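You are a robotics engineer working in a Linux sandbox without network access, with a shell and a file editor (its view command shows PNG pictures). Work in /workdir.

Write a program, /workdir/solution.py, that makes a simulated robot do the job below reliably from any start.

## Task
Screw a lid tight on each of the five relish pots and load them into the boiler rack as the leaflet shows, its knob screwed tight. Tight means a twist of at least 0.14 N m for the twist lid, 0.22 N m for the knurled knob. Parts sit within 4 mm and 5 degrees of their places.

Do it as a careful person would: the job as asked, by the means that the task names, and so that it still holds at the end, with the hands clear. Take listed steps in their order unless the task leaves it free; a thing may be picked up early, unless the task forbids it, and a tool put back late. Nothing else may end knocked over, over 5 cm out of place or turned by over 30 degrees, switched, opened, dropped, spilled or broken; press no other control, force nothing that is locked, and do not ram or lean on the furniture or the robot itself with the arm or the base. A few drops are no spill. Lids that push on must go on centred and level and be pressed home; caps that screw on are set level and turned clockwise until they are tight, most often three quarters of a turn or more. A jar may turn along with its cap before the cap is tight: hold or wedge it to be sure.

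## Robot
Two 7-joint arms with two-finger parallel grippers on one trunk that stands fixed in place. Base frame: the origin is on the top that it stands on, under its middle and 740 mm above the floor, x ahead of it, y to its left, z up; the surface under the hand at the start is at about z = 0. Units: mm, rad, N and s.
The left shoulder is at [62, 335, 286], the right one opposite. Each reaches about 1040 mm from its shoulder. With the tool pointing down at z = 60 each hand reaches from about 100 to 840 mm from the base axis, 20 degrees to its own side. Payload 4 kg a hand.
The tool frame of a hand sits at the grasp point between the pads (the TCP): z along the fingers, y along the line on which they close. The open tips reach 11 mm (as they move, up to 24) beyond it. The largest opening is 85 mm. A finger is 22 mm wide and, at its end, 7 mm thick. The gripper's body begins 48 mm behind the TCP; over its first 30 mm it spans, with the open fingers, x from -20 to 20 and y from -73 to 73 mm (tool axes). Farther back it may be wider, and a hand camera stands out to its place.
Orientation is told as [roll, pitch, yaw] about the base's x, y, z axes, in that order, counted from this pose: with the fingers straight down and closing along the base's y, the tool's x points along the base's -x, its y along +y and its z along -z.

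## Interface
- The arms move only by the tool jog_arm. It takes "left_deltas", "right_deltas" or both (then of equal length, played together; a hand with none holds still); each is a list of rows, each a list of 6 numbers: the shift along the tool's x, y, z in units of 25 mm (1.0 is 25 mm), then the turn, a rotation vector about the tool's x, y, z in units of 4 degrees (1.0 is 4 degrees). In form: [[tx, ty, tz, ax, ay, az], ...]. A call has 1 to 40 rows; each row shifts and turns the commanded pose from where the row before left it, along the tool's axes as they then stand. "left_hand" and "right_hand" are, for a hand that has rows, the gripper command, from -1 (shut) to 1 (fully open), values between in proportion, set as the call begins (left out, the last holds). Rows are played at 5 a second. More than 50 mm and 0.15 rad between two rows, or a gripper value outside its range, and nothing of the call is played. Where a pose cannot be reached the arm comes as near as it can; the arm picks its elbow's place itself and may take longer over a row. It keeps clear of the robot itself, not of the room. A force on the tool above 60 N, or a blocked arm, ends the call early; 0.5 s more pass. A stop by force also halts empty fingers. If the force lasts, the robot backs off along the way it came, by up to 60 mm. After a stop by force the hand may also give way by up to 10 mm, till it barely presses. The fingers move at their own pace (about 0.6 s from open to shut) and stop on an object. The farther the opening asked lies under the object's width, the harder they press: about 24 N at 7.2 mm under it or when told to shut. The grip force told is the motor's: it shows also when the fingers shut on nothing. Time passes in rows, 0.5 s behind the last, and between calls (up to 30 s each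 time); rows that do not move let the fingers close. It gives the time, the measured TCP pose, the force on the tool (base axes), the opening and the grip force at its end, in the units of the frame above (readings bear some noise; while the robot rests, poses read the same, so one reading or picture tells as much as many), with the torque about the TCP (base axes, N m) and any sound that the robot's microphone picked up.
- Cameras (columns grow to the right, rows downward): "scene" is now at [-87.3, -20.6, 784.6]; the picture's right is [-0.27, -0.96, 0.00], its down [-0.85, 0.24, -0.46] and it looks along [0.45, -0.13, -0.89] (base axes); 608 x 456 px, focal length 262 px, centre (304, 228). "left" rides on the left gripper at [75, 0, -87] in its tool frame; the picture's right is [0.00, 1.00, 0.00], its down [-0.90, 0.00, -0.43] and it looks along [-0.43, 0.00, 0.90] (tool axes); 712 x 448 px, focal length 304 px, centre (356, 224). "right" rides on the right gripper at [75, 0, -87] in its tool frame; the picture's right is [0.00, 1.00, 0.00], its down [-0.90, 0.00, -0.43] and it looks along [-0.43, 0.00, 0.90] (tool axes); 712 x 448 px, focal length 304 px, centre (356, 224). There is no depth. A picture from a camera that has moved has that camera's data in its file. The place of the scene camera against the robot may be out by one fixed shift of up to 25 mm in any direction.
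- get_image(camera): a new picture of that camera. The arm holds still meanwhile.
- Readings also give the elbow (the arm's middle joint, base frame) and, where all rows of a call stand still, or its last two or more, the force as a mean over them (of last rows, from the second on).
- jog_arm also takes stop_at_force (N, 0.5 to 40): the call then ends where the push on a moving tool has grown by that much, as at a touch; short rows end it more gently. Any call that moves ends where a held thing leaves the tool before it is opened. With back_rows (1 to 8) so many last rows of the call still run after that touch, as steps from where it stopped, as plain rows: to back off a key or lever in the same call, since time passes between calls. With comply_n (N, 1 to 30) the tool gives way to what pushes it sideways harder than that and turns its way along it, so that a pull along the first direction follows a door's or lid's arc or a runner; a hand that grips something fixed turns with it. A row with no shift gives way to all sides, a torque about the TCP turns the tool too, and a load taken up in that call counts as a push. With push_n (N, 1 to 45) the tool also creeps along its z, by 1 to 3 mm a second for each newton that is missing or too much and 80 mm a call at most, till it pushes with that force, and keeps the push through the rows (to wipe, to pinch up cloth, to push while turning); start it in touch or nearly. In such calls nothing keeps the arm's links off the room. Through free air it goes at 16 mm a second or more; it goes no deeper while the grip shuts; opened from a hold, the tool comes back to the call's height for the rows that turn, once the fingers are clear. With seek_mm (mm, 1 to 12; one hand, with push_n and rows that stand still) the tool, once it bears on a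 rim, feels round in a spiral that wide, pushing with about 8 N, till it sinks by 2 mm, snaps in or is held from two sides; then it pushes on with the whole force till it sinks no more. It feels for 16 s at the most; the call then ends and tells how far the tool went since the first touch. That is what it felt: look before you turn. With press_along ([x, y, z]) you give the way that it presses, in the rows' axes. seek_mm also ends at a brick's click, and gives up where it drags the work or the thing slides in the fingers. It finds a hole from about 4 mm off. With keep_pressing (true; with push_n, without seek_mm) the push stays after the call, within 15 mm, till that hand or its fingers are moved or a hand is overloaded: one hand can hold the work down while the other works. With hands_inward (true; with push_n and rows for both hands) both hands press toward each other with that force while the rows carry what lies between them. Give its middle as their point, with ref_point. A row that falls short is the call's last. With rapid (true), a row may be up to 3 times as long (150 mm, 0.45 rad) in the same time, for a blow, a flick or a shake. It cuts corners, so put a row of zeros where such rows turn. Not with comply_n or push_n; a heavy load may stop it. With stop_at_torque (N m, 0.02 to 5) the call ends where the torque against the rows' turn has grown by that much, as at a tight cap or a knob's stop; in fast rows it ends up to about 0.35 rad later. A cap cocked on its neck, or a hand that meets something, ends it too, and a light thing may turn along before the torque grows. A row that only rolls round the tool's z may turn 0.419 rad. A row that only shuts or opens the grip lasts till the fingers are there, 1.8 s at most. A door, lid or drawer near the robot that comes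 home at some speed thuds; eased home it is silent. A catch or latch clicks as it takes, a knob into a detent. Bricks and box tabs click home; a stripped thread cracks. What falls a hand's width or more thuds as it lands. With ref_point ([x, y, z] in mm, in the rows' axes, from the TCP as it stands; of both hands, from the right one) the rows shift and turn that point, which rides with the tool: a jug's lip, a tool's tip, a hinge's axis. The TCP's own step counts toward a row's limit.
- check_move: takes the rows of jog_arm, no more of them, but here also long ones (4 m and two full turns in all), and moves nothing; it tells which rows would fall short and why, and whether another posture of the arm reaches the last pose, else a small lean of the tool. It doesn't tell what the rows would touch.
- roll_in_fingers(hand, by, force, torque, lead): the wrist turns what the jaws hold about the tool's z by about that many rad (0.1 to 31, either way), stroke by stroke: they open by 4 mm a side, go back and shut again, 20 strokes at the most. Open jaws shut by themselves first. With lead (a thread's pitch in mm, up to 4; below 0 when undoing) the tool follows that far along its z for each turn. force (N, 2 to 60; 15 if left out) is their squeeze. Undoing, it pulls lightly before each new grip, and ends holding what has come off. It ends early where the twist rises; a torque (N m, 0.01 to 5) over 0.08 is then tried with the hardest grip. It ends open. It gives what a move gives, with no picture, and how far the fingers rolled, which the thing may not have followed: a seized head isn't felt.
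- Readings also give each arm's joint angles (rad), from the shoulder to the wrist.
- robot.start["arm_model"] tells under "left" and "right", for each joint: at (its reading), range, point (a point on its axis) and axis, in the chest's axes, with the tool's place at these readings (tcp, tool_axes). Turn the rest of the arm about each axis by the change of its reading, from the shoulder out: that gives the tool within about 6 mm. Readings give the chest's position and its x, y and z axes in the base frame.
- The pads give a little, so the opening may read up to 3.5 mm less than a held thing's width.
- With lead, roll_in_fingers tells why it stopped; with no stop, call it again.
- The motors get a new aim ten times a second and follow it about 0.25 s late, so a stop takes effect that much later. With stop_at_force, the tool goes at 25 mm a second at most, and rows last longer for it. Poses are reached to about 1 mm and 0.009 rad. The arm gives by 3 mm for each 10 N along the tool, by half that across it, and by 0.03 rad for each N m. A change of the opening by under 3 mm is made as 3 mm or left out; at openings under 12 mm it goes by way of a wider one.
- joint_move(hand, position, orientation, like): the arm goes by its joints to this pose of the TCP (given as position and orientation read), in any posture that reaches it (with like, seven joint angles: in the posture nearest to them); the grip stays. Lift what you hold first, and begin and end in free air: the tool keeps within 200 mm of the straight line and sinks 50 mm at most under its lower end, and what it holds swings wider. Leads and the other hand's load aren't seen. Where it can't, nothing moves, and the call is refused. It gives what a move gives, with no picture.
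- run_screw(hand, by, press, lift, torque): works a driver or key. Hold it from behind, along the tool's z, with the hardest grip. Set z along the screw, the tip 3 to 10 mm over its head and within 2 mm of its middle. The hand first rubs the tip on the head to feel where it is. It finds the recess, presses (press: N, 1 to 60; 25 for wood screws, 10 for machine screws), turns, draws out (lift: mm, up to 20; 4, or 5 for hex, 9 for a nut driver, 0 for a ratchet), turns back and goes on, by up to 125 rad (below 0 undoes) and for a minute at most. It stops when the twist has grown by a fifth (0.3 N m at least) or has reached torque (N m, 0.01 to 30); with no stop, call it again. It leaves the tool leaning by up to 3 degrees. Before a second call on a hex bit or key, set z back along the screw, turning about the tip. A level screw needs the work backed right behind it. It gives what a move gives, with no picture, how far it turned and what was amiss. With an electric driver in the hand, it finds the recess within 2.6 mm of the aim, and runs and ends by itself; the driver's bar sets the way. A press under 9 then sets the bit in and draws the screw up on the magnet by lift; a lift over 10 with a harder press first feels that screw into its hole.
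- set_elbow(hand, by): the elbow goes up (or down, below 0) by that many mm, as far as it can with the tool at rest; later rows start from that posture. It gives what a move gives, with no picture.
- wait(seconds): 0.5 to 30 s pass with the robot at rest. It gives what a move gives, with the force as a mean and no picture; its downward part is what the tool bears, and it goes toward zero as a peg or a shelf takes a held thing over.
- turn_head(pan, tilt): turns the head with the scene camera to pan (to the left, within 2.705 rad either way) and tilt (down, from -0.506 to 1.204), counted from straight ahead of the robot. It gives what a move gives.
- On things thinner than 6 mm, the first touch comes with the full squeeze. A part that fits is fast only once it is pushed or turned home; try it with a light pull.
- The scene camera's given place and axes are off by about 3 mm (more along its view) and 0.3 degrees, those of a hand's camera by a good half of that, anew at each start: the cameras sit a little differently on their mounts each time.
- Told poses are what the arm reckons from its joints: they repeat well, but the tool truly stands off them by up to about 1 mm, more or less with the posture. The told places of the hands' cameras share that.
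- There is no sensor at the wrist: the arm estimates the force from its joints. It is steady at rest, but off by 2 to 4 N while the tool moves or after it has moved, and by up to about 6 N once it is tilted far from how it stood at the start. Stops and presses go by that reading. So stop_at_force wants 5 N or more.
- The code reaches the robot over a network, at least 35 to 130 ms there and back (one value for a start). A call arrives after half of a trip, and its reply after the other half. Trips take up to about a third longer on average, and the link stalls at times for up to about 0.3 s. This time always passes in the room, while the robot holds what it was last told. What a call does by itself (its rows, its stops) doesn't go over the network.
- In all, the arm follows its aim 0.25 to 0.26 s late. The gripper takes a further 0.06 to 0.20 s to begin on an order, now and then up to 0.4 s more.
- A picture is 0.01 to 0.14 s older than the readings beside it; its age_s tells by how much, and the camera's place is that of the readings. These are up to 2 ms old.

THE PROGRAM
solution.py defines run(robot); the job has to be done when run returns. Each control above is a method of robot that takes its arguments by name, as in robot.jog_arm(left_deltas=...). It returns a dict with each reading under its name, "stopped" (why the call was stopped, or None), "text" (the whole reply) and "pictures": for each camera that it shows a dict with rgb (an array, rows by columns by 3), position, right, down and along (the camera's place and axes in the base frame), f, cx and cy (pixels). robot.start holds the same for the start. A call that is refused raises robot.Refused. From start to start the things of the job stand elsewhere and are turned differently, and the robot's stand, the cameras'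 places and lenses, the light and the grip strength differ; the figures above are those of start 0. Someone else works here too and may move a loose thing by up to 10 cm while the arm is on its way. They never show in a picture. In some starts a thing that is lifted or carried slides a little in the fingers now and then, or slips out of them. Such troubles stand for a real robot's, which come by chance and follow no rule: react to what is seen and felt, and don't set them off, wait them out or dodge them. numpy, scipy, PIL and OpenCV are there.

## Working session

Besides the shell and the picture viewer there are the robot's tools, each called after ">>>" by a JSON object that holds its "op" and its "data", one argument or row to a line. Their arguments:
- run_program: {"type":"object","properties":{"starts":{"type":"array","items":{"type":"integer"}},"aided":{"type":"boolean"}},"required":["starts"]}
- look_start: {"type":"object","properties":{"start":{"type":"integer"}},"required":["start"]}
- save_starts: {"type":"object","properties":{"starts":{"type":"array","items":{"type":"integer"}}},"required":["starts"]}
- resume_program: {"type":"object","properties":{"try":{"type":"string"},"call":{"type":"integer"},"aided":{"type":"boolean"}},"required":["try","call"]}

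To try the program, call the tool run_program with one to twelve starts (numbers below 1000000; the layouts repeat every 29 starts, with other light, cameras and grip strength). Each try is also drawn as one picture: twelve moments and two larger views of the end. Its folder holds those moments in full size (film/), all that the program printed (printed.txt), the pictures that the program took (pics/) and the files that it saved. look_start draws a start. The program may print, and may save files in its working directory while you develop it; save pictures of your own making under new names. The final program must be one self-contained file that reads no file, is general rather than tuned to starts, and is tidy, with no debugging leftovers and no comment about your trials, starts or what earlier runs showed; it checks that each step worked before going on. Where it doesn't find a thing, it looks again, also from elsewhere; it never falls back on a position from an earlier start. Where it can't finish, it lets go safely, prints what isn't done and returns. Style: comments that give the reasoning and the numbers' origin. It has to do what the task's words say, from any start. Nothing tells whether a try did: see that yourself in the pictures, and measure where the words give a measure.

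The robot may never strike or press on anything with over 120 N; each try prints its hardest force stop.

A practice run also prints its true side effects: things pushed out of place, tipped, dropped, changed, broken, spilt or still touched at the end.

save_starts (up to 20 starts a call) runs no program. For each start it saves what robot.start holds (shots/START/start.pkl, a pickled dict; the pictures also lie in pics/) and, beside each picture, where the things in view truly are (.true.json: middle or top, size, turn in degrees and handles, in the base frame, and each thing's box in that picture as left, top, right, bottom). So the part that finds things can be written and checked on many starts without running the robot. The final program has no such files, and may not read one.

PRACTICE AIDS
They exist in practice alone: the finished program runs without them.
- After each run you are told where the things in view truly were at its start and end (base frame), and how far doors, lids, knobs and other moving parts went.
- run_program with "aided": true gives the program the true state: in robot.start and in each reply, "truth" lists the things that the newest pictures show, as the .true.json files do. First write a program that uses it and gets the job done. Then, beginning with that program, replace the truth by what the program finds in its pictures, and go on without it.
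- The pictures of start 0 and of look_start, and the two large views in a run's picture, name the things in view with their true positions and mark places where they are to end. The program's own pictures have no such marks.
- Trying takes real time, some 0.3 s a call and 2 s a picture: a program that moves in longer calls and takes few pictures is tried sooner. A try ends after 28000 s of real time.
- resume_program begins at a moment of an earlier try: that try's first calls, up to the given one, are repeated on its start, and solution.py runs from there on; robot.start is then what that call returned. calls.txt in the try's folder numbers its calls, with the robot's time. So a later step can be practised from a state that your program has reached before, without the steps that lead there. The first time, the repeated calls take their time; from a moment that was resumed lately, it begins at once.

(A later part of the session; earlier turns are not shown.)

```bash
cd /workdir && ls && cat dev/b1.py && cat dev/vis.py && cat dev/sheet.py
```

```text
dev
lay.py
pics
runs
shots
solution.py
start0
v
import numpy as np, time, json
from scipy.spatial.transform import Rotation as Rot
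R0=np.diag([-1.,1.,-1.])
def Rof(rpy): return Rot.from_euler('xyz',rpy).as_matrix()@R0
def rpy_of(R): return Rot.from_matrix(R@R0).as_euler('xyz')
def down(yaw): return Rof([0,0,yaw])
class B:
    def __init__(s,robot):
        s.r=robot; s.st=robot.start
    def pose(s,h): return np.array(s.st[h+'_position'],float),Rof(s.st[h+'_orientation'])
    def call(s,name,**k):
        t=time.time()
        o=getattr(s.r,name)(**k)
        if 'left_position' in o: s.st=o
        return o
    def rows(s,p0,R_0,p,R,step=40.,astep=0.13):
        rv=Rot.from_matrix(R_0.T@R).as_rotvec()
        n=max(1,int(np.ceil(max(np.linalg.norm(p-p0)/step,np.linalg.norm(rv)/astep))))
        out=[];Rc=R_0
        for i in range(n):
            out.append(list(Rc.T@(p-p0)/n/25)+list(np.degrees(rv)/n/4))
            Rc=Rc@Rot.from_rotvec(rv/n).as_matrix()
        return [[float(x) for x in r] for r in out]
    def go(s,h,p,R=None,step=40.,astep=0.13,grip=None,**k):
        p0,R_0=s.pose(h)
        if R is None: R=R_0
        p=np.array(p,float)
        rows=s.rows(p0,R_0,p,R,step,astep)
        for i in range(0,len(rows),40):
            a={h+'_deltas':rows[i:i+40]}
            if grip is not None: a[h+'_hand']=grip
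            o=s.call('jog_arm',**a,**k)
        q,Rq=s.pose(h)
        print('go',h,p.round(1),'err',(q-p).round(1),np.degrees(Rot.from_matrix(R.T@Rq).as_rotvec()).round(2),o['stopped'],'t',o['clock'],'F',o[h+'_wrist_force'],'T',o[h+'_ft_torque'],'w',o[h+'_grip_width'],o[h+'_gripper_force'])
        return o
    def cam_pose(s,c,along,right):
        "tool pose that puts the camera at c looking along"
        along=np.array(along,float);along/=np.linalg.norm(along)
        right=np.array(right,float);right-=along*(right@along);right/=np.linalg.norm(right)
        dn=np.cross(along,right)
        C=np.stack([right,dn,along],1)
        Ct=np.stack([[0,1,0],[-0.9019,0,-0.4319],[-0.4319,0,0.9019]],1)
        R=C@Ct.T
        return np.array(c,float)-R@np.array([75,0,-87.]),R
class Kin:
    def __init__(s,m,chest):
        s.at=np.array(m['at']); s.rng=np.array(m['range']); s.pt=np.array(m['point'])+chest; s.ax=np.array(m['axis'],float)
        s.ax/=np.linalg.norm(s.ax,axis=1)[:,None]
        s.tcp=np.array(m['tcp'])+chest; s.R=Rot.from_matrix(np.array(m['tool_axes']).T).as_matrix()
    def fk(s,q):
        R=np.eye(3);t=np.zeros(3);P=[];A=[]
        for i in range(7):
            p=R@s.pt[i]+t;a=R@s.ax[i];P.append(p);A.append(a)
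            Ri=Rot.from_rotvec(a*(q[i]-s.at[i])).as_matrix()
            R=Ri@R;t=Ri@(t-p)+p
        return R@s.tcp+t,R@s.R,np.array(P),np.array(A)
    def ik(s,p,R,q7=0.):
        d=p-309.5*R[:,2]-s.pt[1]
        q=np.array([np.arctan2(d[1],d[0])*s.ax[0][2],0.6,0,1.3,0,1.2,q7])
        fr=[0,1,3,4,5,6]
        for it in range(60):
            t,Rt,P,A=s.fk(q)
            e=np.r_[(p-t)/300,Rot.from_matrix(R@Rt.T).as_rotvec()]
            if np.abs(e).max()<1e-4: break
            J=np.vstack([np.cross(A,t-P).T/300,A.T])[:,fr]
            dq=np.linalg.solve(J.T@J+1e-3*np.eye(6),J.T@e)
            q[fr]+=dq*min(1,0.5/np.abs(dq).max())
        q[6]=(q[6]+np.pi)%(2*np.pi)-np.pi
        return q,np.abs(e).max()
r=np.radians
class X(B):
    def __init__(s,robot):
        super().__init__(robot)
        s.kin=None
    def show(s,t,h):
        o=s.st; print('  ',t,o['clock'],o[h+'_position'],o[h+'_orientation'],'F',o[h+'_wrist_force'],'T',o[h+'_ft_torque'],'w',o[h+'_grip_width'],o[h+'_gripper_force'],(o['stopped'] or '')[:90],[l for l in o['text'].split('\n') if not l.startswith(('left','right','chest','clock','head','stopped'))])
    def az(s,h,p): return np.arctan2(p[1]-(335 if h=='left' else -335),p[0]-62)
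    def grip(s,h,w,n=4):
        s.call('jog_arm',**{h+'_deltas':[[0]*6]*n,h+'_hand':float(np.clip(w/42.5-1,-1,1))}); s.show('grip %.1f'%w,h)
    def fine(s,h,p,R):
        s.go(h,p,R)
        s.call('wait',seconds=0.5)
        p0,R_0=s.pose(h)
        s.call('jog_arm',**{h+'_deltas':s.rows(p0,R_0,np.array(p,float),R)+[[0]*6]*2}); s.show('fine',h)
    def truth(s,name):
        o=s.r.get_image(camera='scene')
        return [t for t in o['truth'] if t['name']==name]
    def rel(s,h,dz=0,turn=0,n=1,**k):
        o=s.call('jog_arm',**{h+'_deltas':[[0,0,dz/n/25,0,0,turn/n/4]]*n},**k); s.show('rel %s %s %s'%(dz,turn,k),h); return o
def tip(w): return 10.7+0.96*(np.sqrt(57.15**2-(37.6-(85-w)/2)**2)-43)
import cv2,numpy as np,json
def load(f):
    c=json.load(open(f[:-4]+'.json'))
    c={k:(np.array(v,float) if isinstance(v,list) else v) for k,v in c.items()}
    c['rgb']=cv2.imread(f)[...,::-1].copy()
    return c
def proj(c,P):
    d=np.asarray(P,float)-c['position']
    z=d@c['along']
    return np.stack([c['cx']+c['f']*(d@c['right'])/z,c['cy']+c['f']*(d@c['down'])/z],-1)
def ray(c,uv):
    uv=np.asarray(uv,float)
    return c['along']+((uv[...,0:1]-c['cx'])*c['right']+(uv[...,1:2]-c['cy'])*c['down'])/c['f']
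def onz(c,uv,z):
    r=ray(c,uv); return c['position']+r*((z-c['position'][2])/r[...,2:3])
def circ(x,y,z,r,n=90):
    a=np.linspace(0,2*np.pi,n); return np.stack([x+r*np.cos(a),y+r*np.sin(a),np.full(n,z)],1)
def crop(c,P,half,sc,circs=(),gamma=1):
    u,v=proj(c,P); u0,v0=int(u-half),int(v-half)
    M=np.array([[sc,0,-sc*u0+(sc-1)/2],[0,sc,-sc*v0+(sc-1)/2]],float)
    im=cv2.warpAffine(c['rgb'][...,::-1].copy(),M,(int(2*half*sc),int(2*half*sc)),flags=cv2.INTER_CUBIC)
    im=(255*(im/255.)**gamma).astype(np.uint8)
    for cc in circs:
        q=(proj(c,circ(*cc,n=40))-0.5-[u0,v0])*sc+(sc-1)/2
        for p in q: cv2.circle(im,(int(round(p[0])),int(round(p[1]))),1,(0,255,0),-1)
    return im[::-1,::-1]
def vplane(c,x,y,w,z0,z1,sc=5,gamma=1):
    "rectify onto the vertical plane through (x,y) facing the camera"
    n=np.array([x,y])-c['position'][:2]; n/=np.linalg.norm(n); t=np.array([n[1],-n[0]])
    s,z=np.meshgrid(np.arange(-w,w,1/sc),np.arange(z1,z0,-1/sc))
    P=np.stack([x+s*t[0],y+s*t[1],z],-1); uv=(proj(c,P)-0.5).astype(np.float32)
    im=cv2.remap(c['rgb'][...,::-1].copy(),uv[...,0],uv[...,1],cv2.INTER_CUBIC)
    im=(255*(im/255.)**gamma).astype(np.uint8)
    for zz in range(int(z0),int(z1),10):
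        yy=int((z1-zz)*sc); cv2.line(im,(0,yy),(12,yy),(0,0,255)); cv2.putText(im,str(zz),(14,yy+4),0,0.4,(0,0,255))
        for ss in range(-int(w)//10*10,int(w),10): cv2.circle(im,(int((ss+w)*sc),yy),1,(0,255,0),-1)
    return im
def hplane(c,x,y,z,w,sc=5,gamma=1,grid=True):
    a,b=np.meshgrid(np.arange(-w,w,1/sc),np.arange(-w,w,1/sc))
    P=np.stack([x-b,y-a,np.full(a.shape,z)],-1); uv=(proj(c,P)-0.5).astype(np.float32)
    im=cv2.remap(c['rgb'][...,::-1].copy(),uv[...,0],uv[...,1],cv2.INTER_CUBIC)
    im=(255*(im/255.)**gamma).astype(np.uint8)
    if grid:
      for i in range(-int(w)//10*10,int(w),10):
        for j in range(-int(w)//10*10,int(w),10): cv2.circle(im,(int((i+w)*sc),int((j+w)*sc)),1,(0,255,0),-1)
    return im
def tile(ims,cols):
    H=max(i.shape[0] for i in ims);W=max(i.shape[1] for i in ims)
    ims=[cv2.copyMakeBorder(np.ascontiguousarray(i),0,H-i.shape[0],0,W-i.shape[1],0) for i in ims]
    while len(ims)%cols: ims.append(np.zeros_like(ims[0]))
    return np.vstack([np.hstack(ims[i:i+cols]) for i in range(0,len(ims),cols)])
import cv2,numpy as np,sys,glob,os
# sheet.py out cols scale files...
out,cols,sc=sys.argv[1],int(sys.argv[2]),float(sys.argv[3])
ims=[]
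for f in sys.argv[4:]:
    im=cv2.imread(f)
    if 'left' in os.path.basename(f) or 'right' in os.path.basename(f): im=im[::-1,::-1].copy()
    im=cv2.resize(im,None,fx=sc,fy=sc,interpolation=cv2.INTER_AREA if sc<1 else cv2.INTER_CUBIC)
    cv2.putText(im,os.path.basename(f)[:-4],(5,20),0,0.6,(0,0,255),2)
    ims.append(im)
H=max(i.shape[0] for i in ims);W=max(i.shape[1] for i in ims)
ims=[cv2.copyMakeBorder(i,0,H-i.shape[0],0,W-i.shape[1],0) for i in ims]
while len(ims)%cols: ims.append(np.zeros_like(ims[0]))
cv2.imwrite(out,np.vstack([np.hstack(ims[i:i+cols]) for i in range(0,len(ims),cols)]))
```

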